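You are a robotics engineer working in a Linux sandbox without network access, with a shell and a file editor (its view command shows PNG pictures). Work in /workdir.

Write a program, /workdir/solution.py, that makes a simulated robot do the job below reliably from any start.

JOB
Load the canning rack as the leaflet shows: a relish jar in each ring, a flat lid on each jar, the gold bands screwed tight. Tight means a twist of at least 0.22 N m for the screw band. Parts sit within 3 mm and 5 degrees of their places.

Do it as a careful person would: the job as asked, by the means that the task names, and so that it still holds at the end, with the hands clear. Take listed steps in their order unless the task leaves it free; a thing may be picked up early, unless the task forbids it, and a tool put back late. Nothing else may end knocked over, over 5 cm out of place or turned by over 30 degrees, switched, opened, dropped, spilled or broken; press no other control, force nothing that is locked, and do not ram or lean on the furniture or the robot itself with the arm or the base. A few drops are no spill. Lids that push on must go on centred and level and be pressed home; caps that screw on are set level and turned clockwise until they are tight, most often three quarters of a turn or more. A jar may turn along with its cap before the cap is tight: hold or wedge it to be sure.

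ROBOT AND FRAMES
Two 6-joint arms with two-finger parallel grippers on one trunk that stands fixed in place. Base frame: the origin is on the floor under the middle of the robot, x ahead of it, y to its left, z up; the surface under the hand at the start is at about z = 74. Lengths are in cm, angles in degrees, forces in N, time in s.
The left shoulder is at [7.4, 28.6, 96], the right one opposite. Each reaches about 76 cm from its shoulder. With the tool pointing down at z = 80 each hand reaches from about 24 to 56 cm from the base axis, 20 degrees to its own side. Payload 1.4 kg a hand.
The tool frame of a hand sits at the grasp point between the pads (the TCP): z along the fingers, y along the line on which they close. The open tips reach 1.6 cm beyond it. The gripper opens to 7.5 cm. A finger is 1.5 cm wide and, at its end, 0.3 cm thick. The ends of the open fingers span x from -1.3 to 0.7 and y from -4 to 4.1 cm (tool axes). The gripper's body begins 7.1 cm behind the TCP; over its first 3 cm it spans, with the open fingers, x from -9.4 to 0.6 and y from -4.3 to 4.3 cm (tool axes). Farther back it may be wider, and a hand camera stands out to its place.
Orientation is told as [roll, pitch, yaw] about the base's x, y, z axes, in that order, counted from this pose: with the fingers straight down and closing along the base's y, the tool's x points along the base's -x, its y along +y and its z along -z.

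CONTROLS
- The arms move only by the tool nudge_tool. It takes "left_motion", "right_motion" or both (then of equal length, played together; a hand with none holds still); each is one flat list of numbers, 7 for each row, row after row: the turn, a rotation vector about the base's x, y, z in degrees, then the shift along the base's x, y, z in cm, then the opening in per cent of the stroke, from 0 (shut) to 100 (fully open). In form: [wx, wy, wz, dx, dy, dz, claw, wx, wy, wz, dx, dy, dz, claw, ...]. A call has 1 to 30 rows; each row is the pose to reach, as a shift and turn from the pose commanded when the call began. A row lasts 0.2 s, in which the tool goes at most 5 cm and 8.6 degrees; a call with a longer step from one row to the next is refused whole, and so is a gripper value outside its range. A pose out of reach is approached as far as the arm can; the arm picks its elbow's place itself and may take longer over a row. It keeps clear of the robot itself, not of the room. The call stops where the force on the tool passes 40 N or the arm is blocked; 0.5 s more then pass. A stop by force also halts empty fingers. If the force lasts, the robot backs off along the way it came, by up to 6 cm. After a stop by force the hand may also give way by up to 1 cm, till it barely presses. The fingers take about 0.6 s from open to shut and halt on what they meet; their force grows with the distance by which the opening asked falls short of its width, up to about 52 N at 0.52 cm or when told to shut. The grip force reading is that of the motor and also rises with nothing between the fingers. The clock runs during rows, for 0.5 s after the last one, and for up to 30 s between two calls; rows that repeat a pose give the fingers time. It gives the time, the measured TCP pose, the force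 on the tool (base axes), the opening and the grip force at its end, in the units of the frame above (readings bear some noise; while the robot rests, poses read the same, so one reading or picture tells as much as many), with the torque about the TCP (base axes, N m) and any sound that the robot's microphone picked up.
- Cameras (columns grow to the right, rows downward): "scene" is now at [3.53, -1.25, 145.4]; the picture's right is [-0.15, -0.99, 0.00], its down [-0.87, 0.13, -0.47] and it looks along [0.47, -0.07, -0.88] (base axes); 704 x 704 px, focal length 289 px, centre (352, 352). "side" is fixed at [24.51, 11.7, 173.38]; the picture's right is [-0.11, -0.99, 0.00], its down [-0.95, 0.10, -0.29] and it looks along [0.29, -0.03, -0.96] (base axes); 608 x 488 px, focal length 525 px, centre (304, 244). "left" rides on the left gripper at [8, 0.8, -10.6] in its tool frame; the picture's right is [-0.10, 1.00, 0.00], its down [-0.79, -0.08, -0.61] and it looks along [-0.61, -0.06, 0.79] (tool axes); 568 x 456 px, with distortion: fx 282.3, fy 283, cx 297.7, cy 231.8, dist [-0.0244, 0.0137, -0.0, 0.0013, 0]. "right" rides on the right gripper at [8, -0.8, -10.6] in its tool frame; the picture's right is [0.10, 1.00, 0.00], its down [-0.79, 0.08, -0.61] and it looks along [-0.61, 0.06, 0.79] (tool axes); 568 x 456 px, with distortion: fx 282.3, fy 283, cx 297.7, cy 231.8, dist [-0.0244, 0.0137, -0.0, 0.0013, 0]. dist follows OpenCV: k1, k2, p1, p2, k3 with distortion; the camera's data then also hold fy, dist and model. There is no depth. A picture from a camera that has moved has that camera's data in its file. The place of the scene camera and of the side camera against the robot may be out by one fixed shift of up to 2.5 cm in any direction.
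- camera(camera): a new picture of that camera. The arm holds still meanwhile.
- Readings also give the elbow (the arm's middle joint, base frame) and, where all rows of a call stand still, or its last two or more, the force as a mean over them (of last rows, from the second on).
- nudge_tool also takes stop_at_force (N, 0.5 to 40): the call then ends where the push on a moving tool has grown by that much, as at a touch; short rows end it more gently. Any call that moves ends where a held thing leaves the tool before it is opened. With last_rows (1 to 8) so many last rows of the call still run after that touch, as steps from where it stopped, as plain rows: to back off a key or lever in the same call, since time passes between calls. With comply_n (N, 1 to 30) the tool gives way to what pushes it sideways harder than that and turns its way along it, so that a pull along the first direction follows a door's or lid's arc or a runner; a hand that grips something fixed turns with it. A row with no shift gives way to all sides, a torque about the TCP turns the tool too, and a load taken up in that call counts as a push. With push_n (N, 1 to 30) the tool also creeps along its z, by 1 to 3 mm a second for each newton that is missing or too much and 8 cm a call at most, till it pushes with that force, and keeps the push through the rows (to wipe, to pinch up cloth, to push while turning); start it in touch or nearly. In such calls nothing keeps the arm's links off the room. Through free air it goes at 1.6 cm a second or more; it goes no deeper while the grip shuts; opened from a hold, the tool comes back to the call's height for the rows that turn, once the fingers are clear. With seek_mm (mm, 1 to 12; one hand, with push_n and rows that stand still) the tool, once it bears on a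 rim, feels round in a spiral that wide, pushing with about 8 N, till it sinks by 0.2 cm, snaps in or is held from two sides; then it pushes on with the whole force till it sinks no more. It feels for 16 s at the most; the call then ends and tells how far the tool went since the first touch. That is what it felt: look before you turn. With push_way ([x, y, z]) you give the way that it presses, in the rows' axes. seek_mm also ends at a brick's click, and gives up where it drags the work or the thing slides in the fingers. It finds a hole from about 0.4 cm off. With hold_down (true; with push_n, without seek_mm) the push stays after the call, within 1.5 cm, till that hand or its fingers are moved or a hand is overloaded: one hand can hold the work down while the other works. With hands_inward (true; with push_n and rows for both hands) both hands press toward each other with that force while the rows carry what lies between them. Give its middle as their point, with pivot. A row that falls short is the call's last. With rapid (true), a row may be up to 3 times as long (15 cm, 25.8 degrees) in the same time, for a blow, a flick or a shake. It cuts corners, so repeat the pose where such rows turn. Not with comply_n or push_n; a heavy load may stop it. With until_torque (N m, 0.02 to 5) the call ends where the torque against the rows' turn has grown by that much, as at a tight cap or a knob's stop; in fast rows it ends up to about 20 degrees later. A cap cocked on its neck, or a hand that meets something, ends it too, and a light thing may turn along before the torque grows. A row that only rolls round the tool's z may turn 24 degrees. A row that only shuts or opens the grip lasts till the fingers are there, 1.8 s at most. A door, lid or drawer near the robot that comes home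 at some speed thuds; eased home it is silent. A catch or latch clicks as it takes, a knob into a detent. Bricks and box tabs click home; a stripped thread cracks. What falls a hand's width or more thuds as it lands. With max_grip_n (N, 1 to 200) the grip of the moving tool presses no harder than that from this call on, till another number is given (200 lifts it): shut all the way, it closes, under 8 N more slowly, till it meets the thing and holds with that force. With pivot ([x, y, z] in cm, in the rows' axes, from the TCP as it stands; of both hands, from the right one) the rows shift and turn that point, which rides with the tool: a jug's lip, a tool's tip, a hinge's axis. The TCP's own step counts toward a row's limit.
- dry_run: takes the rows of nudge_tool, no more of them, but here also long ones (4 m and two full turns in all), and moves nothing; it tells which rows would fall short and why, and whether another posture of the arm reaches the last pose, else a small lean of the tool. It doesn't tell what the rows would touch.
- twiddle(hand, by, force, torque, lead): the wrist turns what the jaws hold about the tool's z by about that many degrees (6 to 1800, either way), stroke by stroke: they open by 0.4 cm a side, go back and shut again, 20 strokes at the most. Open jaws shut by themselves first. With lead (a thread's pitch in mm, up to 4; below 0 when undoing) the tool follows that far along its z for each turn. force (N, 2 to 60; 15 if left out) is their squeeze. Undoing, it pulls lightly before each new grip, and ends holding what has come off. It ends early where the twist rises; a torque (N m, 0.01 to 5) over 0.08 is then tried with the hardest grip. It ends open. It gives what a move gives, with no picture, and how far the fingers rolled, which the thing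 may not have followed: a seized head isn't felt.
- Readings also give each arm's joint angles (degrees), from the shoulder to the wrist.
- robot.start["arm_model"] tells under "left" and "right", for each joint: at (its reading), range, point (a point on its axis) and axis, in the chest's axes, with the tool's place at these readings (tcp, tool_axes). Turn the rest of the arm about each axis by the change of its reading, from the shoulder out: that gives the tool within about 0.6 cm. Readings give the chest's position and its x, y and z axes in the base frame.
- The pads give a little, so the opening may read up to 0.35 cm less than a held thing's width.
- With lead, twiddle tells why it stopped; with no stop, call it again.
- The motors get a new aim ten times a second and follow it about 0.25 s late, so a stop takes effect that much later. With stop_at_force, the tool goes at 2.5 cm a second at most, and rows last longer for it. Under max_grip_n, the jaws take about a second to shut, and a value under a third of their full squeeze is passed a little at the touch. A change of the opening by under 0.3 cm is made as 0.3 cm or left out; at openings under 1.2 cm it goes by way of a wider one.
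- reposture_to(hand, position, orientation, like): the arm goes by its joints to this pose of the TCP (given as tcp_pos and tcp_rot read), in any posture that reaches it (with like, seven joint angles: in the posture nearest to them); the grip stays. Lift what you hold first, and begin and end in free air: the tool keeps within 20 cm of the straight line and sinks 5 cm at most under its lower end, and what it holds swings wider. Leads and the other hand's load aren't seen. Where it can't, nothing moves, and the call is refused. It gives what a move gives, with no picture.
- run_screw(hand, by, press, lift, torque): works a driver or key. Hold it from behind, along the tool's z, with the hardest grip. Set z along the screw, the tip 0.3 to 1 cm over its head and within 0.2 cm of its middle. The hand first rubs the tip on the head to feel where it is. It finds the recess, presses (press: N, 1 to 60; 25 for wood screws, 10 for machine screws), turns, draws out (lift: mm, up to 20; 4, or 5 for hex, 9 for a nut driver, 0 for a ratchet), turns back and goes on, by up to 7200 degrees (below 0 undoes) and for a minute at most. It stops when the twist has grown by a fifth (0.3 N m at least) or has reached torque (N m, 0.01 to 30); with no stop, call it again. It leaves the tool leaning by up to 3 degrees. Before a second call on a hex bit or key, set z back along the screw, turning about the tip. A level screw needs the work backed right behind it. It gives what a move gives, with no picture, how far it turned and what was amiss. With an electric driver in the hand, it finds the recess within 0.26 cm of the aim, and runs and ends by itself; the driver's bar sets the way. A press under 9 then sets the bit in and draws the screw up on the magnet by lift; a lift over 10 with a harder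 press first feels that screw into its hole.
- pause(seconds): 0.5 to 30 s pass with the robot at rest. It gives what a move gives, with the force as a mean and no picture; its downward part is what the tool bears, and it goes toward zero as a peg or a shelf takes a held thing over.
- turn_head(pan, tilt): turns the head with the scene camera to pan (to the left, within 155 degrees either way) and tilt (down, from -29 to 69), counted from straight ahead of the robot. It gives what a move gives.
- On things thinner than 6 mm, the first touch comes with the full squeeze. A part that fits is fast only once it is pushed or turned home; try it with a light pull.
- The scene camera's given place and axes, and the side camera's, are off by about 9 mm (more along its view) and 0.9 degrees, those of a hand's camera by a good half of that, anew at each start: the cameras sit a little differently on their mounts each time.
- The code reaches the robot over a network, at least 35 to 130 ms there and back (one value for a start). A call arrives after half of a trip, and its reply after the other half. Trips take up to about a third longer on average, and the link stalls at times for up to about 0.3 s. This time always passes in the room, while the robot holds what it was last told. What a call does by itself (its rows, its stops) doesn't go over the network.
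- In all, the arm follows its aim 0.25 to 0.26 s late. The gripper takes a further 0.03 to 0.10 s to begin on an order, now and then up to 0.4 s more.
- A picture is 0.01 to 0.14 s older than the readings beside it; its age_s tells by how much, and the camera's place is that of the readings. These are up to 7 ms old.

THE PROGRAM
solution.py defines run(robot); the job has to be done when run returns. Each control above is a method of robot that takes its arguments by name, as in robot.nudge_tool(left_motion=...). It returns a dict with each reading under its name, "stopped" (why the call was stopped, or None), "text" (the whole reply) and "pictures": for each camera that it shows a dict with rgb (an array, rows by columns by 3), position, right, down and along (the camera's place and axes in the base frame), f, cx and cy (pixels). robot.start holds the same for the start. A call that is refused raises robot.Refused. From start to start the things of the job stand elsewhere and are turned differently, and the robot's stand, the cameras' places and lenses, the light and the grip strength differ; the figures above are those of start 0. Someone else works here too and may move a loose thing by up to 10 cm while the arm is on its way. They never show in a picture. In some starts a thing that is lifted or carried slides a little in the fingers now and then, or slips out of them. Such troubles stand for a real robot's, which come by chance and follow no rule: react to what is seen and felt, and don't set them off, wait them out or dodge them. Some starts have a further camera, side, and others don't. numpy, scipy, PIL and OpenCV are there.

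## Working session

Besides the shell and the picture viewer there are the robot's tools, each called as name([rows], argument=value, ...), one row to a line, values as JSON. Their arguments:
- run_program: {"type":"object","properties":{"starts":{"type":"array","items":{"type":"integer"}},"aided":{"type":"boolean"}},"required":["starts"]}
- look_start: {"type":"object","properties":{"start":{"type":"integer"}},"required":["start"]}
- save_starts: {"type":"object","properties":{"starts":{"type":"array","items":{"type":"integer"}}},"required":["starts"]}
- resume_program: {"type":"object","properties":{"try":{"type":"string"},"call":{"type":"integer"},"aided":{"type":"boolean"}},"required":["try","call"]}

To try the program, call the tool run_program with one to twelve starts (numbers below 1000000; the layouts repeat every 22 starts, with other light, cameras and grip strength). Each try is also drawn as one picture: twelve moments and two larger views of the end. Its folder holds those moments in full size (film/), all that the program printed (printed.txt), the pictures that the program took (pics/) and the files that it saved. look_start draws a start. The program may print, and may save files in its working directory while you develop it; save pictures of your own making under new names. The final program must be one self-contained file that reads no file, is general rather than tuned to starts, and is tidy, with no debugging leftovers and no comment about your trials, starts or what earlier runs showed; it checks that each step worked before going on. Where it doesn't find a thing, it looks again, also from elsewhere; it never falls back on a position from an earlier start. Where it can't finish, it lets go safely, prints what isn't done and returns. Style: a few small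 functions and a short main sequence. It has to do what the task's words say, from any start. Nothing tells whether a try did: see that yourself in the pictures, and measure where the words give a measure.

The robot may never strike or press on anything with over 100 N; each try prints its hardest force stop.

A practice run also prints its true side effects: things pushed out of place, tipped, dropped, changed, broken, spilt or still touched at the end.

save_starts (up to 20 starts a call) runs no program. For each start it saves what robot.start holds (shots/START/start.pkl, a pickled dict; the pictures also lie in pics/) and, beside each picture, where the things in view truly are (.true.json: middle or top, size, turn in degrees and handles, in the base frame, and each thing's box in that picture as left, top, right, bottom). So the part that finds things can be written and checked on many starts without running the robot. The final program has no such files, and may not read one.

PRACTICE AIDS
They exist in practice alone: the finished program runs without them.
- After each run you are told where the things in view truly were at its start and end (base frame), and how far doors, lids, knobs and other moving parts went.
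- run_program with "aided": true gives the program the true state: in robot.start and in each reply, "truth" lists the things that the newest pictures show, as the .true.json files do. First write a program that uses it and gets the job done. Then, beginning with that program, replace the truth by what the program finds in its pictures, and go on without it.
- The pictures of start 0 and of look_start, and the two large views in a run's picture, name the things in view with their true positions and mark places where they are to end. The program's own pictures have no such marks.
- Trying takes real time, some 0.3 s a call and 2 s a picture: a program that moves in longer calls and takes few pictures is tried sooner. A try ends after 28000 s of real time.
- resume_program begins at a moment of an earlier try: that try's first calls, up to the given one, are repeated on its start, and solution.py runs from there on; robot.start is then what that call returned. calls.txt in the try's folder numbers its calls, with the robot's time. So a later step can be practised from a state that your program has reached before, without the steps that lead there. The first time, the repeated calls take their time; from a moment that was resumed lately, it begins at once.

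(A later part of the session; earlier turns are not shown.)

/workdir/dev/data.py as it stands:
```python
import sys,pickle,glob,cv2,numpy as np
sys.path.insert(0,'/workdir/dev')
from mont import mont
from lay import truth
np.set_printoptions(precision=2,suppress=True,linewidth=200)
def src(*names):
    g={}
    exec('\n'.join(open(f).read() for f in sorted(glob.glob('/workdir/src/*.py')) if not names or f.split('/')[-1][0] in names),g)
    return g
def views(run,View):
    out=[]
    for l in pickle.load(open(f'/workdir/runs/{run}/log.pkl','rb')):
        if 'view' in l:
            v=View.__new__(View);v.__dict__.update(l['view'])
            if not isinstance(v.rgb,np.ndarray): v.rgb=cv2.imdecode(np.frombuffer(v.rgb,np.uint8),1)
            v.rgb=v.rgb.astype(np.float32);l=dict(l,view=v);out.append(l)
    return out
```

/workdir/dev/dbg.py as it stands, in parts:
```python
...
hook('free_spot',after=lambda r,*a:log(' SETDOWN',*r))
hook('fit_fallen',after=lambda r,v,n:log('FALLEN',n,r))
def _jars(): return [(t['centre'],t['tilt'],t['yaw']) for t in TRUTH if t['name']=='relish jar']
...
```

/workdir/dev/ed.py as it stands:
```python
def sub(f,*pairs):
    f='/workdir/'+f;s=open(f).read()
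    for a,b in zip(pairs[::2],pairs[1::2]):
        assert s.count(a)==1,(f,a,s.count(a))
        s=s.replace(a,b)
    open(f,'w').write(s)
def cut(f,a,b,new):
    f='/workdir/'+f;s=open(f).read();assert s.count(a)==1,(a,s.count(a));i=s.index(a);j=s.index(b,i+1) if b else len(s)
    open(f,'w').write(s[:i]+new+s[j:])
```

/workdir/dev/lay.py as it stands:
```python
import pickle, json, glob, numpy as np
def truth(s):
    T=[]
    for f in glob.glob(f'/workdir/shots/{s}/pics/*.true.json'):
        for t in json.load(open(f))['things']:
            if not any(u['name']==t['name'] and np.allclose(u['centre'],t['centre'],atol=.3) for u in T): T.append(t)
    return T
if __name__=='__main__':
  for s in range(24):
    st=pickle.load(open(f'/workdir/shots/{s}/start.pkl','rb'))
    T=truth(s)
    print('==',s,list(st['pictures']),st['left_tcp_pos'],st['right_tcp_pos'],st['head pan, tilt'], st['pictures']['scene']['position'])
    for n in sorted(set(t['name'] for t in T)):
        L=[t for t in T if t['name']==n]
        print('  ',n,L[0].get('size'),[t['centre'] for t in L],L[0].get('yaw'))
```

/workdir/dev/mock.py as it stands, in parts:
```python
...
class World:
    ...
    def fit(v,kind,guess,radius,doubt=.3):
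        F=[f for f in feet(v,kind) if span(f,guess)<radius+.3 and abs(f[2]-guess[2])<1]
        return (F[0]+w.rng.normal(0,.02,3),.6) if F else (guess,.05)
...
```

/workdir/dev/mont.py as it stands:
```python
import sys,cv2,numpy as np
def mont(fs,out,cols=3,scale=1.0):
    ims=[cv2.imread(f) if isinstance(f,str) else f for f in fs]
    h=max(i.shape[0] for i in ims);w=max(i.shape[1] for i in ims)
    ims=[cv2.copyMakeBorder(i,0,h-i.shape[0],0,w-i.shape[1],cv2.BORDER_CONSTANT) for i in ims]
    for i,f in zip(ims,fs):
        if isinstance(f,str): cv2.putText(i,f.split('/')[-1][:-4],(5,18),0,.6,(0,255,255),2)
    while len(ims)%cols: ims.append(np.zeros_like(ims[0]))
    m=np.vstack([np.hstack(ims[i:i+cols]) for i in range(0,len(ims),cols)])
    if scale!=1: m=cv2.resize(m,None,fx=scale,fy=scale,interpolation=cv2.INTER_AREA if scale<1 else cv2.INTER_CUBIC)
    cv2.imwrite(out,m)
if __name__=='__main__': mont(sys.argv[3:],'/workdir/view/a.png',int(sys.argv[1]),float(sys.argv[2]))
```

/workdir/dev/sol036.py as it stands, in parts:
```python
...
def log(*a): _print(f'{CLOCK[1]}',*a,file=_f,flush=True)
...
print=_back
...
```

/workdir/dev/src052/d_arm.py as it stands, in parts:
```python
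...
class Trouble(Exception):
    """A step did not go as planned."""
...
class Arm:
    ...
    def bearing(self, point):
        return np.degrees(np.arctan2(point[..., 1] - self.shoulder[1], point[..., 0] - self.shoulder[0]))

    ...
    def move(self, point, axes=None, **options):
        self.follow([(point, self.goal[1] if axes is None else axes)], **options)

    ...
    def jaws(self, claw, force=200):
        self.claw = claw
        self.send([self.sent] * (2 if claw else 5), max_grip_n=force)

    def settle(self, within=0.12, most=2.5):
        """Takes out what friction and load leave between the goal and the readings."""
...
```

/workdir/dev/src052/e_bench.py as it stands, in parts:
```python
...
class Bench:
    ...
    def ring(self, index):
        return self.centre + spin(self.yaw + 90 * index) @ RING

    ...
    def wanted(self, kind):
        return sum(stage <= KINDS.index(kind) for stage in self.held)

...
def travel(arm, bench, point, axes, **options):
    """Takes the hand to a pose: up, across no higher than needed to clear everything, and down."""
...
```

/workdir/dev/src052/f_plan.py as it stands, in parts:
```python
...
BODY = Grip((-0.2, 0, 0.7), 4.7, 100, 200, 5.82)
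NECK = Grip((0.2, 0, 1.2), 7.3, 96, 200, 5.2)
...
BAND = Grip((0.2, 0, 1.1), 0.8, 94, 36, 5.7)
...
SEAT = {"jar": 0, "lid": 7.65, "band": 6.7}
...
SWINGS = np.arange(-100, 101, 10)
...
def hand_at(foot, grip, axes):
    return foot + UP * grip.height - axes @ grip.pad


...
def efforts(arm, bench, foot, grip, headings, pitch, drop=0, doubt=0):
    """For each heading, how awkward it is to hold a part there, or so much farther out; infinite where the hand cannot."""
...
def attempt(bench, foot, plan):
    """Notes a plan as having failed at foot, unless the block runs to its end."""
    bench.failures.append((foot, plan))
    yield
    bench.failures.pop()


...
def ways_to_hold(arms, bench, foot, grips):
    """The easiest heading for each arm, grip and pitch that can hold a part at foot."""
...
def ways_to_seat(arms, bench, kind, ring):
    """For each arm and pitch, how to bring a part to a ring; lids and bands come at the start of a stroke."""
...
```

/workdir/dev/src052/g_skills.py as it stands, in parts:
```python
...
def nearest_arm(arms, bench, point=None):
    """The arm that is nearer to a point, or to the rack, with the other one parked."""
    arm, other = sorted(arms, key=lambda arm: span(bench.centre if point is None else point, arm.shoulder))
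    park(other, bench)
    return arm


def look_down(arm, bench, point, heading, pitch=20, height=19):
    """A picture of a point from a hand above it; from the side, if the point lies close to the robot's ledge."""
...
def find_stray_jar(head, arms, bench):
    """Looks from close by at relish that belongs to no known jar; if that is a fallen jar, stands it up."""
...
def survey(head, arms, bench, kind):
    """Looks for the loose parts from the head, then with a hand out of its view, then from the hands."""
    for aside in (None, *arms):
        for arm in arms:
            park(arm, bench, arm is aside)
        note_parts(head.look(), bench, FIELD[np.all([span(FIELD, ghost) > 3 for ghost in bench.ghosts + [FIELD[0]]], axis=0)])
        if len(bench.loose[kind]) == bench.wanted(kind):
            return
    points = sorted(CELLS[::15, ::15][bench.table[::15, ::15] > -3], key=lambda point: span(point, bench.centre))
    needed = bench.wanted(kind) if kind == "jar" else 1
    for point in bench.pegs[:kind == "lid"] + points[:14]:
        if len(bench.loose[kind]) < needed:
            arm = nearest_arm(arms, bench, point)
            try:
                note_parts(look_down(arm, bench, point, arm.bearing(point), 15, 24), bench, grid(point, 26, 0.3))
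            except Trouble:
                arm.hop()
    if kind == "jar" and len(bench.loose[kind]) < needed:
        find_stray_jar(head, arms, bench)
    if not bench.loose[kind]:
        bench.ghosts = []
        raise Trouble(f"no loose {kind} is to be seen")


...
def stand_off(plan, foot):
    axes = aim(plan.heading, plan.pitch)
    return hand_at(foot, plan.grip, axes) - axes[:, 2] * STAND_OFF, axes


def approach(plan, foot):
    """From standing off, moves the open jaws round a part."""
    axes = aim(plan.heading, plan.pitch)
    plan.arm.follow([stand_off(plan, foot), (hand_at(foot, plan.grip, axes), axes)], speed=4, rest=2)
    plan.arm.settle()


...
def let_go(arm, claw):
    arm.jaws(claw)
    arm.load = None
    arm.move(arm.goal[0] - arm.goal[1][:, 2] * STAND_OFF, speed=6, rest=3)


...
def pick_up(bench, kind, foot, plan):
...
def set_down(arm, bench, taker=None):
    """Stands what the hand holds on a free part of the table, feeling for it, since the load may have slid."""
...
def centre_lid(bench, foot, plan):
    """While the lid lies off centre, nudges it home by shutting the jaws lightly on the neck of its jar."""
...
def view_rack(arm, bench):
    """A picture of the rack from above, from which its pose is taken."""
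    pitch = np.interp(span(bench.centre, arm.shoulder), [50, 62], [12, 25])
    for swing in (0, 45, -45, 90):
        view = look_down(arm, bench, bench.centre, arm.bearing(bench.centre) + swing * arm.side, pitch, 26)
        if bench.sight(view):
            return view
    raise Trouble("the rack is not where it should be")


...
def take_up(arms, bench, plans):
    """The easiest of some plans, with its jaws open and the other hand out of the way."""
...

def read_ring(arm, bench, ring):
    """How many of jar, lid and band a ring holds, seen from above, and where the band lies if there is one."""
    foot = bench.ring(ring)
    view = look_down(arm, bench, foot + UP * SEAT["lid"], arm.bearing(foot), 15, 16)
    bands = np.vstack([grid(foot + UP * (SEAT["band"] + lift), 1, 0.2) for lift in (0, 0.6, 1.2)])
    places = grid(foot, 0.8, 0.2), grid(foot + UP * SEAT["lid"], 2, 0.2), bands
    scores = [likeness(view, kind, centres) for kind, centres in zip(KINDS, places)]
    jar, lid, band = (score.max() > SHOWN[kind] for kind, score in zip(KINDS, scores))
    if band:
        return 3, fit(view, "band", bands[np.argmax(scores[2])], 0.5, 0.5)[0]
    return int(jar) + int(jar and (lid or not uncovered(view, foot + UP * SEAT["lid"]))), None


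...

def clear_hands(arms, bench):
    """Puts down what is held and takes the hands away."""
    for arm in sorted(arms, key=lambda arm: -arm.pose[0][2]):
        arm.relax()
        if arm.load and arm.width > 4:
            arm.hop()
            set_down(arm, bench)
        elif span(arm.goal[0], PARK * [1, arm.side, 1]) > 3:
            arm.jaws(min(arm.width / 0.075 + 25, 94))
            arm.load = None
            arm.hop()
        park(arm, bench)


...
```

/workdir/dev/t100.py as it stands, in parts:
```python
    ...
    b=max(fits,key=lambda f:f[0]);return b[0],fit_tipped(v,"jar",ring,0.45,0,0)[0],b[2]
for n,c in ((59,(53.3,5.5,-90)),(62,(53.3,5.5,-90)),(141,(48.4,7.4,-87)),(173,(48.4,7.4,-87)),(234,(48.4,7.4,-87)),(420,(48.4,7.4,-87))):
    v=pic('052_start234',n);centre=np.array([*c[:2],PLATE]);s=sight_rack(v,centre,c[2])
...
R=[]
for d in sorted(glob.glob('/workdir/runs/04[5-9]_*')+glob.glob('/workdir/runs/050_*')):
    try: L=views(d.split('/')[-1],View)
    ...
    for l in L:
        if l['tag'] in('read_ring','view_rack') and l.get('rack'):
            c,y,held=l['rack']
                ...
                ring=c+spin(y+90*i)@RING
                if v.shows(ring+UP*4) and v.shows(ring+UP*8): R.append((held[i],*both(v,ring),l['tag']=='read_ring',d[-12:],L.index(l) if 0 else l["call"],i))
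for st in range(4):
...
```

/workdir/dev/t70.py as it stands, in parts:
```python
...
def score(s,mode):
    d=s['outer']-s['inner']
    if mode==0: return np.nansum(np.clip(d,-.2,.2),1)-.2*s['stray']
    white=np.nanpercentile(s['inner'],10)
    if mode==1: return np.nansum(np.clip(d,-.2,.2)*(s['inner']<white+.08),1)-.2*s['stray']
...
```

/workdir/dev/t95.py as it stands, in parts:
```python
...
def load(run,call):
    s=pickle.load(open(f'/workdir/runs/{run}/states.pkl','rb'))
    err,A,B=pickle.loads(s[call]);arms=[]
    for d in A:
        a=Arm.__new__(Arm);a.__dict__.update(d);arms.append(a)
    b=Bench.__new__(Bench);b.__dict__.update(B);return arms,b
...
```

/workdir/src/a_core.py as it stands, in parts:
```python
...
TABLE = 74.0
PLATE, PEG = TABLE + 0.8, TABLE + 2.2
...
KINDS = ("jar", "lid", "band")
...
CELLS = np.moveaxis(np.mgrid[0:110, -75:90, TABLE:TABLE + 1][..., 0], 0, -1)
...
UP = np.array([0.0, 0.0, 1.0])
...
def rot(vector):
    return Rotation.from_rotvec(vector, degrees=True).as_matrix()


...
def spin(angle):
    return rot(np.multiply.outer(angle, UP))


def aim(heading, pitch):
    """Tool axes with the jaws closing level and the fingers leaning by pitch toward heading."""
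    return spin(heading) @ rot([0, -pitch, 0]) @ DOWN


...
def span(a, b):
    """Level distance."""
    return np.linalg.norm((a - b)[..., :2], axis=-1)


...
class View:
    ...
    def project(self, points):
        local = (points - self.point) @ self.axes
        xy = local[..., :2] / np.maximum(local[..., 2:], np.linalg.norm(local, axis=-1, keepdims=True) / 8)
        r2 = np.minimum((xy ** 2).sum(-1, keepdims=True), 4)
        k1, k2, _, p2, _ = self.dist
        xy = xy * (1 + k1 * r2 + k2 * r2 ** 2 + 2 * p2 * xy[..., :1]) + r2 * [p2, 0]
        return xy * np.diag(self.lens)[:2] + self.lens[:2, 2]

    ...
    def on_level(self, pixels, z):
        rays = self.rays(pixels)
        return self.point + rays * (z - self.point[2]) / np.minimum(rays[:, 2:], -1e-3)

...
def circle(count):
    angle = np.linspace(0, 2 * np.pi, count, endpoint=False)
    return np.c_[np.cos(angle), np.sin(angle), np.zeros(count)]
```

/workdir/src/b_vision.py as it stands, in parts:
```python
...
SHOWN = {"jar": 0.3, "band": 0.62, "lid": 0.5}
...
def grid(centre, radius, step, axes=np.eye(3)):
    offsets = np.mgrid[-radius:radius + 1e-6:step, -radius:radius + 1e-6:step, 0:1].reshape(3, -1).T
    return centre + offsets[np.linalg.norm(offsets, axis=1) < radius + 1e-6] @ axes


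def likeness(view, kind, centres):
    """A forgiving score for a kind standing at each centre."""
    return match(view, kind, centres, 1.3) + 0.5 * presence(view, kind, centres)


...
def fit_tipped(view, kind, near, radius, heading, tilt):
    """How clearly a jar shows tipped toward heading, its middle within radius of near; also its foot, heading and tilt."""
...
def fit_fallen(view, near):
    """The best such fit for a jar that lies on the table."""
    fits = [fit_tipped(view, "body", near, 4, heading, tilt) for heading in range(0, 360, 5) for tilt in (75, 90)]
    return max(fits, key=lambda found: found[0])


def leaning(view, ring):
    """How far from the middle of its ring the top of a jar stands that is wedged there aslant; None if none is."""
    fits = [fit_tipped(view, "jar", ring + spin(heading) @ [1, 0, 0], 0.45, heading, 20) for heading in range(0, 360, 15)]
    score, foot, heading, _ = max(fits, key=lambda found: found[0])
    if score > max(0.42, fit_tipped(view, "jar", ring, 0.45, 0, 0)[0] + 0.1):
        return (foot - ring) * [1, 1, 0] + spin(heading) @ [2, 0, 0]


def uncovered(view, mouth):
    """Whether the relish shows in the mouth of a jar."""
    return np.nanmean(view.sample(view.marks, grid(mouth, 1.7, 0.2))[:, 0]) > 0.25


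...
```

```bash
cd /workdir/dev; python3 - <<'E'
from ed import *
cut('src/g_skills.py','def read_ring(arm, bench, ring):','def clear_hands(','''def right_jar(arms, bench, ring, lean):
    """Takes a leaning jar lightly by the neck and brings it upright in its ring."""
    foot, grip = bench.ring(ring) + lean, NECK._replace(claw=100, force=12)
    plan = take_up(arms, bench, ways_to_hold(arms, bench, foot, [grip]))
    arm = plan.arm
    with attempt(bench, foot, plan):
        travel(arm, bench, *stand_off(plan, foot), rest=2)
        arm.settle(0.25)
        approach(plan, foot)
    arm.jaws(0, grip.force)
    arm.move(arm.goal[0] - lean, speed=1.5, rest=2)
    arm.settle(0.2)
    let_go(arm, grip.claw)


def view_ring(arms, bench, ring):
    """A picture of a ring from above, once no jar leans in it."""
    for _ in range(4):
        arm, foot = nearest_arm(arms, bench), bench.ring(ring)
        arm.jaws(100)
        view = look_down(arm, bench, foot + UP * SEAT["lid"], arm.bearing(foot), 15, 16)
        lean = leaning(view, foot) if bench.held[ring] < 2 else None
        if lean is None:
            return view
        bench.held[ring] = 1
        right_jar(arms, bench, ring, lean)
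        view_rack(nearest_arm(arms, bench), bench)
    raise Trouble("a jar leans in its ring")


def read_ring(arms, bench, ring):
    """How many of jar, lid and band a ring holds, and where the band lies if there is one."""
    view, foot = view_ring(arms, bench, ring), bench.ring(ring)
    bands = np.vstack([grid(foot + UP * (SEAT["band"] + lift), 1, 0.2) for lift in (0, 0.6, 1.2)])
    places = grid(foot, 0.8, 0.2), grid(foot + UP * SEAT["lid"], 2, 0.2), bands
    scores = [likeness(view, kind, centres) for kind, centres in zip(KINDS, places)]
    jar, lid, band = (score.max() > SHOWN[kind] for kind, score in zip(KINDS, scores))
    if band:
        return 3, fit(view, "band", bands[np.argmax(scores[2])], 0.5, 0.5)[0]
    return int(jar) + int(jar and (lid or not uncovered(view, foot + UP * SEAT["lid"]))), None


def mend_ring(arms, bench, ring):
    """Sees what a ring holds, takes off a band that only rests on top, and centres a bare lid."""
    bench.held[ring], band = read_ring(arms, bench, ring)
    if bench.held[ring] == 3 and band[2] > PLATE + SEAT["band"] + 0.85:
        plan = take_up(arms, bench, ways_to_hold(arms, bench, band, [BAND]))
        pick_up(bench, "band", band, plan)
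        set_down(plan.arm, bench)
        bench.held[ring], _ = read_ring(arms, bench, ring)
    if bench.held[ring] == 2:
        plan, lid = take_up(arms, bench, ways_to_seat(arms, bench, "lid", ring)), bench.ring(ring) + UP * SEAT["lid"]
        travel(plan.arm, bench, *stand_off(plan, lid), rest=3)
        with attempt(bench, lid, plan):
            centre_lid(bench, lid, plan)


''')
sub('src/g_skills.py','''    """A picture of the rack from above, from which its pose is taken."""
''','''    """A picture of the rack from above, from which its pose is taken."""
''')
E
sed -i "s/^hook('fit_fallen',/hook('leaning',after=lambda r,v,f:log('LEAN',r,_jars()));hook('right_jar',after=lambda r,*a:log(' RIGHTED',_jars()))\nhook('fit_fallen',/" dbg.py; grep -n "hook('read_ring" dbg.py; grep -n "read_ring" mock.py; cat /tmp/bash_jobs.1000/1b052dc11f6a/stdout
```

```text
91:hook('read_ring',after=lambda r,a,b,ring:log('READ',ring,r,stack(ring)))
```

```bash
cd /workdir/dev; kill -- -$(cat /tmp/bash_jobs.1000/1b052dc11f6a/pid); python3 - <<'E'
from ed import *
sub('src/g_skills.py','''    if kind == "jar" and len(bench.loose[kind]) < needed:
        find_stray_jar(head, arms, bench)
''','''    for ring in range(4):
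        if len(bench.loose[kind]) < min(needed, bench.wanted(kind)) and bench.held[ring] == KINDS.index(kind):
            mend_ring(arms, bench, ring)
    if kind == "jar" and len(bench.loose[kind]) < bench.wanted(kind):
        find_stray_jar(head, arms, bench)
''')
s=open('t100.py').read()
s=s.replace("'/workdir/runs/04[5-9]_*')+glob.glob('/workdir/runs/050_*')","'/workdir/runs/0[45]*_*')").replace("l['tag'] in('read_ring','view_rack')","l['tag']=='read_ring'").replace("for n,c in (","for n,c in 0*(")
open('t100.py','w').write(s)
E
(timeout 400 python3 t100.py > /tmp/t100.txt 2>&1 &) ; cd ..; sh dev/build.sh; python3 dev/lint.py
```

```text
1824 solution.py
unused ['run']
Arm unused []
Bench unused []
View unused []
Head unused []
long []
```

run_program(starts=[234], aided=true)

```text
start 234: the program ran to its end; ended at 740 s after 315 calls; force stops 0; side effects: none; picture: runs/053_start234/film.png
truly, at the start (base frame, cm): canning rack middle [53.3, 5.5, 76.6], turned -90.0 degrees; relish jar middle [32.0, 10.2, 77.9], turned 21.0 degrees; flat lid middle [28.7, -17.4, 76.4], turned -80.0 degrees; relish jar middle [36.6, 34.3, 77.9], turned 100.0 degrees; flat lid middle [30.2, -25.8, 76.4], turned -80.0 degrees; relish jar middle [50.9, 35.8, 77.9], turned -11.0 degrees; flat lid middle [37.0, -15.9, 76.4], turned -80.0 degrees; relish jar middle [54.3, 23.6, 77.9], turned 87.0 degrees; flat lid middle [38.5, -24.3, 76.4], turned -80.0 degrees; screw band middle [47.8, -11.2, 74.7], turned -97.0 degrees; screw band middle [34.9, -4.5, 74.7], turned 26.0 degrees; screw band middle [59.4, -30.3, 74.7], turned -46.0 degrees; screw band middle [49.3, -23.3, 74.7], turned -12.0 degrees; peg board middle [33.6, -20.8, 75.1], turned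 -80.0 degrees; white pizza box lid flap middle [42.5, -36.9, 74.1], turned to 0.0 degrees (shut 90.0, open 0.0); white pizza box left lid wing middle [32.4, -47.2, 74.1], turned to 0.0 degrees (shut 90.0, open 0.0)
truly, at the end (base frame, cm): canning rack middle [53.3, 5.5, 76.6], turned -90.0 degrees; relish jar middle [48.7, 0.7, 78.7], turned 6.0 degrees; flat lid middle [28.7, -17.4, 76.4], turned -80.0 degrees; relish jar middle [57.1, 24.1, 77.0], turned 77.0 degrees; flat lid middle [30.2, -25.8, 76.4], turned -80.0 degrees; relish jar middle [58.1, 10.3, 78.7], turned -8.0 degrees; flat lid middle [37.0, -15.9, 76.4], turned -80.0 degrees; relish jar middle [58.1, 0.5, 78.7], turned 65.0 degrees; flat lid middle [38.5, -24.3, 76.4], turned -80.0 degrees; screw band middle [47.8, -11.2, 74.7], turned -97.0 degrees; screw band middle [34.9, -4.5, 74.7], turned 26.0 degrees; screw band middle [59.4, -30.3, 74.7], turned -46.0 degrees; screw band middle [49.3, -23.3, 74.7], turned -12.0 degrees; canning leaflet middle [77.4, 7.1, 87.3], turned -90.0 degrees; peg board middle [33.6, -20.8, 75.1], turned -80.0 degrees; white pizza box left lid wing middle [32.4, -47.2, 74.1], turned to 0.0 degrees (shut 90.0, open 0.0)
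truly, parts that move: white pizza box lid flap turns from 90 (shut) to 0 (open) degrees: 0 at the start, 0 to 0 on the way, 0 at the end; white pizza box left lid wing turns from 90 (shut) to 0 (open) degrees: 0 at the start, 0 to 0 on the way, 0 at the end; white pizza box lid turns from 90 (shut) to 0 (open) degrees: 0 at the start, 0 to 0 on the way, 0 at the end
```

```bash
cd /workdir; cat /tmp/t100.txt | cut -c1-500; grep -a "NEXT\|TROUBLE\|LEAN\|RIGHTED\|READ\|RECOV\|FALLEN\|STAND\|STOOD\|take_up\|GAVEUP\|plan\|!!" runs/053_start234/out.txt | cut -c1-260 | head -70
```

```text
0 0 []
1 9 [(np.float64(0.61), np.float64(0.65), True, '050_start209', 306, 0), (np.float64(0.59), np.float64(0.66), True, '050_start209', 237, 0), (np.float64(0.54), np.float64(0.61), True, '/042_start63', 142, 0), (np.float64(0.38), np.float64(0.47), True, '050_start209', 237, 2), (np.float64(0.41), np.float64(0.51), True, '/042_start63', 142, 3)]
2 54 [(np.float64(0.38), np.float64(0.34), True, '/042_start58', 241, 2), (np.float64(0.44), np.float64(0.43), True, '/042_start44', 428, 3), (np.float64(0.59), np.float64(0.59), True, '/042_start44', 770, 2), (np.float64(0.46), np.float64(0.47), True, '/046_start95', 469, 3), (np.float64(0.45), np.float64(0.47), True, '/046_start95', 382, 3)]
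3 23 [(np.float64(0.37), np.float64(0.35), True, '046_start107', 441, 3), (np.float64(0.33), np.float64(0.31), True, '/042_start44', 677, 3), (np.float64(0.38), np.float64(0.37), True, '050_start221', 451, 3), (np.float64(0.43), np.float64(0.42), True, '049_start200', 368, 2), (np.float64(0.33), np.float64(0.29), True, '/042_start44', 770, 3)]
29 NEXT jar [55.29 24.03 74.  ] l p40 h-7 c1.0 ring 2
32  plan l p40 h-7 c1.0 -> l p40 h-28 c5.1
47 NEXT jar [37.89 34.6  74.  ] l p30 h8 c0.5 ring 3
50  plan l p30 h8 c0.5 -> l p30 h-20 c4.3
57    !! stopped in row 18 (left hand): the held thing left the tool; the commanded pose is now the measured one stopped in row 18 (left hand): the held thing left the tool; the commanded pose is now the measured one
57 TROUBLE the left arm stopped: stopped in row 18 (left hand): the held thing left the tool; the commanded pose is now the measured one @ ['work', 'load_next', 'seat_jar', 'bring_over', 'travel', 'follow', 'send']
67 LEAN None [([32.0, 10.2, 77.9], 0, 21.0), ([44.3, 29.0, 77.0], 90, 82.0), ([50.9, 35.8, 77.9], 0, -11.0), ([58.0, 0.5, 78.7], 0, 65.0)]
67 READ 3 (0, None)  rack [53.3  5.5] -90
95 RECOVERED [0, 0, 1, 0]
95 NEXT jar [45.78 29.57 74.  ] l p40 h-1 c1.0 ring 3
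98  plan l p40 h-1 c1.0 -> l p40 h-50 c5.4
106 TROUBLE the jar is not where it should be @ ['work', 'load_next', 'seat_jar', 'bring_over', 'find_load', 'refit']
126 LEAN None [([32.0, 10.2, 77.9], 0, 21.0), ([57.1, 24.1, 77.0], 90, 77.0), ([50.9, 35.8, 77.9], 0, -11.0), ([58.0, 0.5, 78.7], 0, 65.0)]
126 READ 3 (0, None)  rack [53.3  5.5] -90
128 RECOVERED [0, 0, 1, 0]
128 NEXT jar [51.9  35.94 74.  ] l p30 h7 c0.5 ring 3
131  plan l p30 h7 c0.5 -> l p30 h10 c7.9
147 NEXT jar [33.48 10.59 73.99] l p20 h-35 c0.0 ring 1
150  plan l p20 h-36 c0.0 -> l p20 h-33 c3.6
157    !! stopped in row 7 (left hand): the held thing left the tool; the commanded pose is now the measured one stopped in row 7 (left hand): the held thing left the tool; the commanded pose is now the measured one
157 TROUBLE the left arm stopped: stopped in row 7 (left hand): the held thing left the tool; the commanded pose is now the measured one @ ['work', 'load_next', 'seat_jar', 'bring_over', 'travel', 'follow', 'send']
167 LEAN None [([35.6, 7.6, 77.9], 0, 22.0), ([57.1, 24.1, 77.0], 90, 77.0), ([58.1, 10.3, 78.7], 0, -8.0), ([58.1, 0.5, 78.7], 0, 65.0)]
167 READ 1 (0, None)  rack [53.3  5.5] -90
169 RECOVERED [0, 0, 1, 1]
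169 NEXT jar [37.25  8.06 73.99] r p20 h51 c0.0 ring 1
172  plan r p20 h51 c0.0 -> r p20 h35 c3.5
186 NEXT jar [58. 25. 74.] l p20 h-5 c0.0 ring 0
190  plan l p20 h-6 c0.0 -> l p20 h-24 c3.6
192 TROUBLE the jar is not where it should be @ ['work', 'load_next', 'pick_up', 'refit']
201 RECOVERED [0, 1, 1, 1]
201 NEXT jar [58.3  24.35 74.  ] l p14 h24 c1.3 ring 0
206 TROUBLE the jar is not where it was @ ['work', 'load_next', 'find_again']
237 RECOVERED [0, 1, 1, 1]
237 NEXT jar [58.09 24.8  73.99] l p14 h24 c1.1 ring 0
242 TROUBLE the jar is not where it was @ ['work', 'load_next', 'find_again']
273 RECOVERED [0, 1, 1, 1]
273 NEXT jar [58.51 24.43 74.  ] l p14 h24 c1.4 ring 0
278 TROUBLE the jar is not where it was @ ['work', 'load_next', 'find_again']
309 RECOVERED [0, 1, 1, 1]
309 NEXT jar [58.61 24.77 74.  ] l p14 h24 c1.5 ring 0
314 TROUBLE the jar is not where it was @ ['work', 'load_next', 'find_again']
314 GAVEUP too much trouble
```

```bash
cd /workdir/dev; cat > t101.py <<'E'
from data import *
import time
globals().update(src())
for run in sys.argv[1:]:
  for k,l in enumerate(views(run,View)):
    if l['tag'] in('find_again','find_stray_jar'):
        v=l['view'];J=[t for t in l['truth'] if t['name']=='relish jar' and t['centre'][2]<78.2]
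        if not J: continue
        mid=v.on_level(np.array([[297.,150]]),76)[0]
        t=min(J,key=lambda t:span(np.array(t['centre']),mid))
        if span(np.array(t['centre']),mid)>9: continue
        near=np.array([*t['centre'][:2],TABLE])+[1,.5,0];t0=time.time()
        f=fit_fallen(v,near)
        u=[fit_tipped(v,kind,near,4,0,0)[0] for kind in('body','jar')];s=fit(v,'jar',near,3,.03)
        print(run,l['call'],'tilt',t['tilt'],'fallen %.2f h%d t%d'%(f[0],f[2],f[3]),'miss %.1f'%span(f[1]+spin(f[2])@rot([0,f[3],0])@UP*3.9,np.array(t['centre'])),'upright',np.round(u,2),'fit %.2f'%s[1],round(time.time()-t0),flush=True)
E
timeout 500 python3 t101.py 053_start234
```

```text
053_start234 32 tilt 0 fallen 0.60 h170 t75 miss 1.8 upright [0.75 0.7 ] fit 0.51 7
053_start234 50 tilt 0 fallen 0.56 h185 t75 miss 1.7 upright [0.69 0.67] fit 0.50 7
053_start234 98 tilt 90 fallen 0.78 h175 t90 miss 1.6 upright [0.49 0.55] fit 0.21 7
053_start234 131 tilt 0 fallen 0.59 h20 t75 miss 3.2 upright [0.77 0.75] fit 0.52 7
053_start234 150 tilt 0 fallen 0.55 h140 t75 miss 2.2 upright [0.69 0.68] fit 0.51 7
053_start234 172 tilt 0 fallen 0.63 h60 t75 miss 3.4 upright [0.87 0.87] fit 0.63 7
053_start234 190 tilt 90 fallen 0.68 h165 t90 miss 1.7 upright [0.47 0.53] fit 0.20 7
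053_start234 204 tilt 90 fallen 0.78 h170 t90 miss 1.7 upright [0.33 0.26] fit 0.15 8
053_start234 206 tilt 90 fallen 0.82 h170 t90 miss 1.4 upright [0.26 0.3 ] fit 0.14 8
053_start234 240 tilt 90 fallen 0.80 h170 t90 miss 1.9 upright [0.39 0.28] fit 0.15 9
053_start234 242 tilt 90 fallen 0.80 h160 t75 miss 1.6 upright [0.25 0.29] fit 0.12 12
053_start234 276 tilt 90 fallen 0.79 h170 t90 miss 2.0 upright [0.37 0.29] fit 0.14 12
053_start234 278 tilt 90 fallen 0.81 h165 t90 miss 1.4 upright [0.27 0.29] fit 0.12 13
053_start234 312 tilt 90 fallen 0.80 h170 t90 miss 2.0 upright [0.4  0.28] fit 0.14 12
053_start234 314 tilt 90 fallen 0.82 h165 t90 miss 1.4 upright [0.25 0.29] fit 0.11 14
```

```bash
cd /workdir; grep -a "^10[0-9] \|^9[5-9] \|^18[6-9] \|^19[0-2] " runs/053_start234/out.txt | cut -c1-200 | head -30; grep -ah "fit#.* jar " runs/050_*/out.txt | grep -ao " s0\.[0-9]*" | sort | uniq -c | head -12 | tr '\n' ' '
```

```text
95  note#31  j(46,30)1.6 j(52,36)1.2 [3, 4, 4]
95 RECOVERED [0, 0, 1, 0]
95 STEP [0, 0, 1, 0]
95 NEXT jar [45.78 29.57 74.  ] l p40 h-1 c1.0 ring 3
98  note#32  j(45,29)0.6 j(52,36)1.1 [3, 4, 4]
98  plan l p40 h-1 c1.0 -> l p40 h-50 c5.4
100    fit#33 jar moved [ 0.47  0.18 -0.31] s0.32 err [0.9  0.58 0.59] t90
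103    shut w5.71 trim[0.19 0.03 0.05]
106 TROUBLE the jar is not where it should be @ ['work', 'load_next', 'seat_jar', 'bring_over', 'find_load', 'refit']
109  SETDOWN [58. 25. 74.] -5.492324557127438
186  SEATED  jar [ 0.18 -0.02  0.  ] y6 t0 rack [53.3  5.5] -90
186 STEP [0, 1, 1, 1]
186 NEXT jar [58. 25. 74.] l p20 h-5 c0.0 ring 0
190  note#49  j(58,24)1.2 [1, 4, 4]
190  plan l p20 h-6 c0.0 -> l p20 h-24 c3.6
192    fit#50 jar moved [ 0.05 -0.16 -0.15] s0.22 err [1.26 0.1  0.75] t90
192 TROUBLE the jar is not where it should be @ ['work', 'load_next', 'pick_up', 'refit']
      1  s0.37       1  s0.38       2  s0.39       5  s0.40       3  s0.42       2  s0.43       2  s0.44       1  s0.45       4  s0.47       4  s0.48       3  s0.49       3  s0.50 
```

```bash
cd /workdir/dev; cat > t102.py <<'E'
from data import *
globals().update(src())
ims=[]
for run,calls in (('053_start234',(98,190,204,206)),):
  for l in views(run,View):
    if l['call'] in calls and l['tag']=='find_again':
        v=l['view'];t=[t for t in l['truth'] if t['name']=='relish jar' and t['tilt']>45][0];c=np.array(t['centre'])
        near=np.array([*c[:2],TABLE])+[1,.5,0];f=fit_fallen(v,near);frame=spin(f[2])@rot([0,f[3],0])
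        print(l['call'],t,f,f[1]+frame@UP*3.9)
        for kind in ('body','jar'):
            print('  ',kind,[(h,round(max(fit_tipped(v,kind,near,4,h+d,90)[0] for d in (-10,-5,0,5,10)),2)) for h in (f[2],f[2]-180)])
        im=np.clip(v.rgb[...,::-1]*1.2,0,255).astype(np.uint8).copy();u=v.project(c).astype(int)
        im=cv2.resize(im,None,fx=2,fy=2,interpolation=cv2.INTER_CUBIC)
        for z,r in((0,2.95),(5.6,2.95),(7.8,2.5)):
            for p in v.project(f[1]+(circle(40)*r+UP*z)@frame.T): cv2.circle(im,tuple((p*2).astype(int)),1,(255,255,0),-1)
        im=cv2.copyMakeBorder(im,170,170,170,170,0)[u[1]*2:u[1]*2+340,u[0]*2:u[0]*2+340];ims.append(im)
cv2.imwrite('/workdir/view/a.png',np.hstack(ims))
E
python3 t102.py | cut -c1-420
```

```text
98 {'name': 'relish jar', 'centre': [44.3, 29.0, 77.0], 'size': [5.9, 5.9, 7.8], 'yaw': 82.0, 'tilt': 90, 'foot_top_z': [72.8, 81.1]} (np.float64(0.776546418844643), array([49.74, 28.91, 76.69]), 175, 90) [45.86 29.25 76.69]
   body [(175, np.float64(0.78)), (-5, np.float64(0.71))]
   jar [(175, np.float64(0.81)), (-5, np.float64(0.41))]
190 {'name': 'relish jar', 'centre': [57.1, 24.1, 77.0], 'size': [5.9, 5.9, 7.8], 'yaw': 77.0, 'tilt': 90, 'foot_top_z': [72.8, 81.1]} (np.float64(0.6789475991281159), array([62.52, 23.34, 76.74]), 165, 90) [58.75 24.35 76.74]
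   body [(165, np.float64(0.68)), (-15, np.float64(0.6))]
   jar [(165, np.float64(0.71)), (-15, np.float64(0.4))]
204 {'name': 'relish jar', 'centre': [57.1, 24.1, 77.0], 'size': [5.9, 5.9, 7.8], 'yaw': 77.0, 'tilt': 90, 'foot_top_z': [72.8, 81.1]} (np.float64(0.7833866424113273), array([62.56, 23.74, 76.81]), 170, 90) [58.72 24.42 76.81]
   body [(170, np.float64(0.78)), (-10, np.float64(0.69))]
   jar [(170, np.float64(0.75)), (-10, np.float64(0.44))]
206 {'name': 'relish jar', 'centre': [57.1, 24.1, 77.0], 'size': [5.9, 5.9, 7.8], 'yaw': 77.0, 'tilt': 90, 'foot_top_z': [72.8, 81.1]} (np.float64(0.8170064281595777), array([62.29, 23.88, 77.03]), 170, 90) [58.45 24.55 77.03]
   body [(170, np.float64(0.82)), (-10, np.float64(0.71))]
   jar [(170, np.float64(0.74)), (-10, np.float64(0.43))]
```

View /workdir/view/a.png

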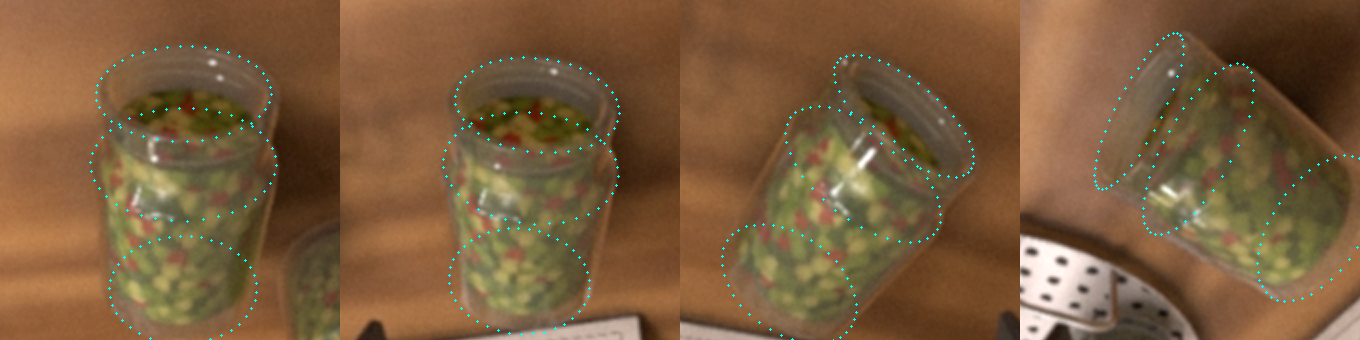

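```bash
cd /workdir/dev; grep -ah "FALLEN" ../runs/*/out.txt | cut -c1-150 | head; cat > t103.py <<'E'
import pickle,glob,numpy as np
R=[]
for d in sorted(glob.glob('/workdir/runs/04[2-9]_*')+glob.glob('/workdir/runs/05[03]_*')):
    try: L=pickle.load(open(d+'/log.pkl','rb'))
    except Exception: continue
    for l in L:
        if 'view' not in l or l['tag']=='scene': continue
        J=[t for t in l['truth'] if t['name']=='relish jar']
        for kind,guess,radius,doubt,foot,score in l['fits']:
            if kind=='jar' and radius==.8 and doubt==.03 and J:
                t=min(J,key=lambda t:np.hypot(*(np.array(t['centre'])-foot)[:2]));m=np.hypot(*(np.array(t['centre'])-foot)[:2])
                v=l['view'];loc=(foot+[0,0,4]-v['point'])@v['axes'];u=loc[:2]/loc[2]*282+[298,232]
                R.append((np.linalg.norm(loc),score,t['tilt']<10 and m<3,t['tilt']>45 and m<6,l['tag']=='find_again' and abs(u[0]-298)<70 and 40<u[1]<220,d[-8:],l['call']))
for lo,hi in((0,22),(22,28),(28,35),(35,80)):
    for name,sel in(('up-central',lambda r:r[2] and r[4]),('up',lambda r:r[2]),('lying',lambda r:r[3])):
        s=np.array([r[1] for r in R if lo<=r[0]<hi and sel(r)])
        if len(s): print(lo,hi,name,len(s),np.percentile(s,[0,1,5,20,50,100]).round(2))
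print([(round(r[1],2),*r[5:]) for r in R if r[2] and r[4] and r[1]<.36])
E
python3 t103.py
```

```text
64 FALLEN [20. 40. 74.] (np.float64(0.7452441901859925), array([17.5 , 42.72, 76.77]), 345, 75)
38 FALLEN [21. 42. 74.] (np.float64(0.7378817146009058), array([17.53, 42.7 , 76.73]), 345, 75)
93 FALLEN [20. 42. 74.] (np.float64(0.8216791428052601), array([17.48, 42.68, 76.76]), 345, 75)
0 22 up-central 157 [0.41 0.43 0.44 0.49 0.53 0.67]
0 22 up 171 [0.22 0.4  0.43 0.48 0.53 0.67]
0 22 lying 17 [0.07 0.07 0.08 0.12 0.13 0.21]
22 28 up-central 38 [0.2  0.21 0.23 0.36 0.48 0.6 ]
22 28 up 79 [0.2  0.22 0.26 0.38 0.48 0.6 ]
22 28 lying 8 [0.12 0.12 0.12 0.14 0.18 0.24]
28 35 up 83 [0.24 0.27 0.28 0.38 0.44 0.63]
28 35 lying 8 [0.04 0.04 0.05 0.06 0.07 0.17]
35 80 up 36 [0.23 0.23 0.24 0.31 0.36 0.48]
[(np.float64(0.23), '_start56', 61), (np.float64(0.35), '_start76', 49), (np.float64(0.2), 'start100', 48), (np.float64(0.23), 'start100', 47), (np.float64(0.26), '_start56', 49), (np.float64(0.26), 'start201', 128), (np.float64(0.28), 'start210', 48), (np.float64(0.32), 'start214', 32)]
```

```bash
cd /workdir/dev; cat t95.py | head -20; cat > t104.py <<'E'
from t95 import *
arms,b=load('053_start234',29)[-2:] if 0 else (None,None)
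E
python3 - <<'E'
import pickle;print(list(pickle.load(open('/workdir/runs/053_start234/states.pkl','rb'))))
E
```

```text
from data import *
import time
globals().update(src())
def load(run,call):
    s=pickle.load(open(f'/workdir/runs/{run}/states.pkl','rb'))
    err,A,B=pickle.loads(s[call]);arms=[]
    for d in A:
        a=Arm.__new__(Arm);a.__dict__.update(d);arms.append(a)
    b=Bench.__new__(Bench);b.__dict__.update(B);return arms,b
if __name__=='__main__':
  for call in (575,593,608,622,637):
    arms,b=load('049_start201',call)
    ring=max(range(4),key=lambda ring: sum(span(b.ring(ring), arm.shoulder) for arm in arms))
    for b.slides in range(4):
        t=time.time();spot,yaw=place_to_tighten(arms,b,ring);m=b.moved(spot,yaw)
        print(call,b.centre,round(b.yaw),b.slides,'->',spot,round(yaw-b.yaw),[round(way_to_tighten(arms,m,r)[0].cost,1) for r in range(4)],round(time.time()-t,1))
  arms,b=load('049_start216',397)
  plan=plan_for(arms[1],b,'band',b.loose['band'][0],0)[0];b.loose['band']=[]
  for t in arms:
    spot,h=free_spot(b,'band',plan,t);print(t.name,spot,h,easiest_pair(ways_to_hold(arms,b,spot,GRIPS['band']),ways_to_seat(arms,b,'band',0))[0])
[28, 47, 95, 128, 147, 169, 186, 201, 237, 273, 309]
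```

```bash
cd /workdir/dev; cat > t104.py <<'E'
from t95 import *
arms,b=load('053_start234',47);b.loose['jar']=[]
def ways(foot,heading,tilt,variants):
    out=[]
    for arm,height,(turn,r) in itertools.product(arms,(3.3,4,4.7),variants):
        grip=BODY._replace(pad=[-0.2,0,1.15]-aim(0,r)[2]*height,height=0)
        # pad offset so that hand_at(foot) = foot - axes@pad
        p=r+tilt if turn else r-tilt
        c,=efforts(arm,b,foot,grip,np.array([heading+turn]),p)
        if np.isfinite(c): out.append((c,arm,grip,r))
    return out
for pos in ((30,30),(44,29),(57,24),(40,18),(65,25),(35,8),(68,12)):
    row=''
    for h in range(-180,180,20):
        foot=np.array([*pos,TABLE+2.95])-spin(h)@[3.9,0,0]
        w1=ways(foot,h,90,[(0,49),(0,53),(0,58),(0,63),(0,68)]);w0=ways(foot,h,90,[(0,49),(0,53)]);w2=ways(foot,h,90,[(180,-41),(180,-37),(180,-33)])
        row+='1' if w0 else '+' if w1 else '2' if w2 else '.'
    print(pos,row)
for r in (-41,-37,-33,49,58,63,68):
  for height in (3.3,4,4.7):
    grip=BODY._replace(pad=[-0.2,0,1.15]-aim(0,r)[2]*height,height=0);arm=arms[0];n=0;ds=[]
    for spot in CELLS[::3,::3][b.firm[::3,::3]>6]:
        if span(spot,b.centre)>16 and spot[1]>0 and np.isfinite(efforts(arm,b,spot,grip,arm.bearing(spot)+SWINGS[5:-5],r)).any(): ds.append(span(spot,arm.shoulder))
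    print(r,height,len(ds),ds and (round(min(ds)),round(max(ds))),end=' | ')
  print()
E
python3 t104.py
```

```text
(30, 30) ...+1111++++...+..
(44, 29) 222111+........+22
(57, 24) 222...........+.22
(40, 18) 22111+.....+11122.
(65, 25) 22..............22
(35, 8) .111+211..++1122+1
(68, 12) ..................
-41 3.3 0 [] | -41 4 0 [] | -41 4.7 0 [] | 
-37 3.3 0 [] | -37 4 0 [] | -37 4.7 0 [] | 
-33 3.3 0 [] | -33 4 0 [] | -33 4.7 0 [] | 
49 3.3 59 (30, 55) | 49 4 59 (30, 55) | 49 4.7 59 (30, 55) | 
58 3.3 59 (30, 55) | 58 4 59 (30, 55) | 58 4.7 59 (30, 55) | 
63 3.3 0 [] | 63 4 0 [] | 63 4.7 58 (30, 55) | 
68 3.3 0 [] | 68 4 0 [] | 68 4.7 0 [] | 
```

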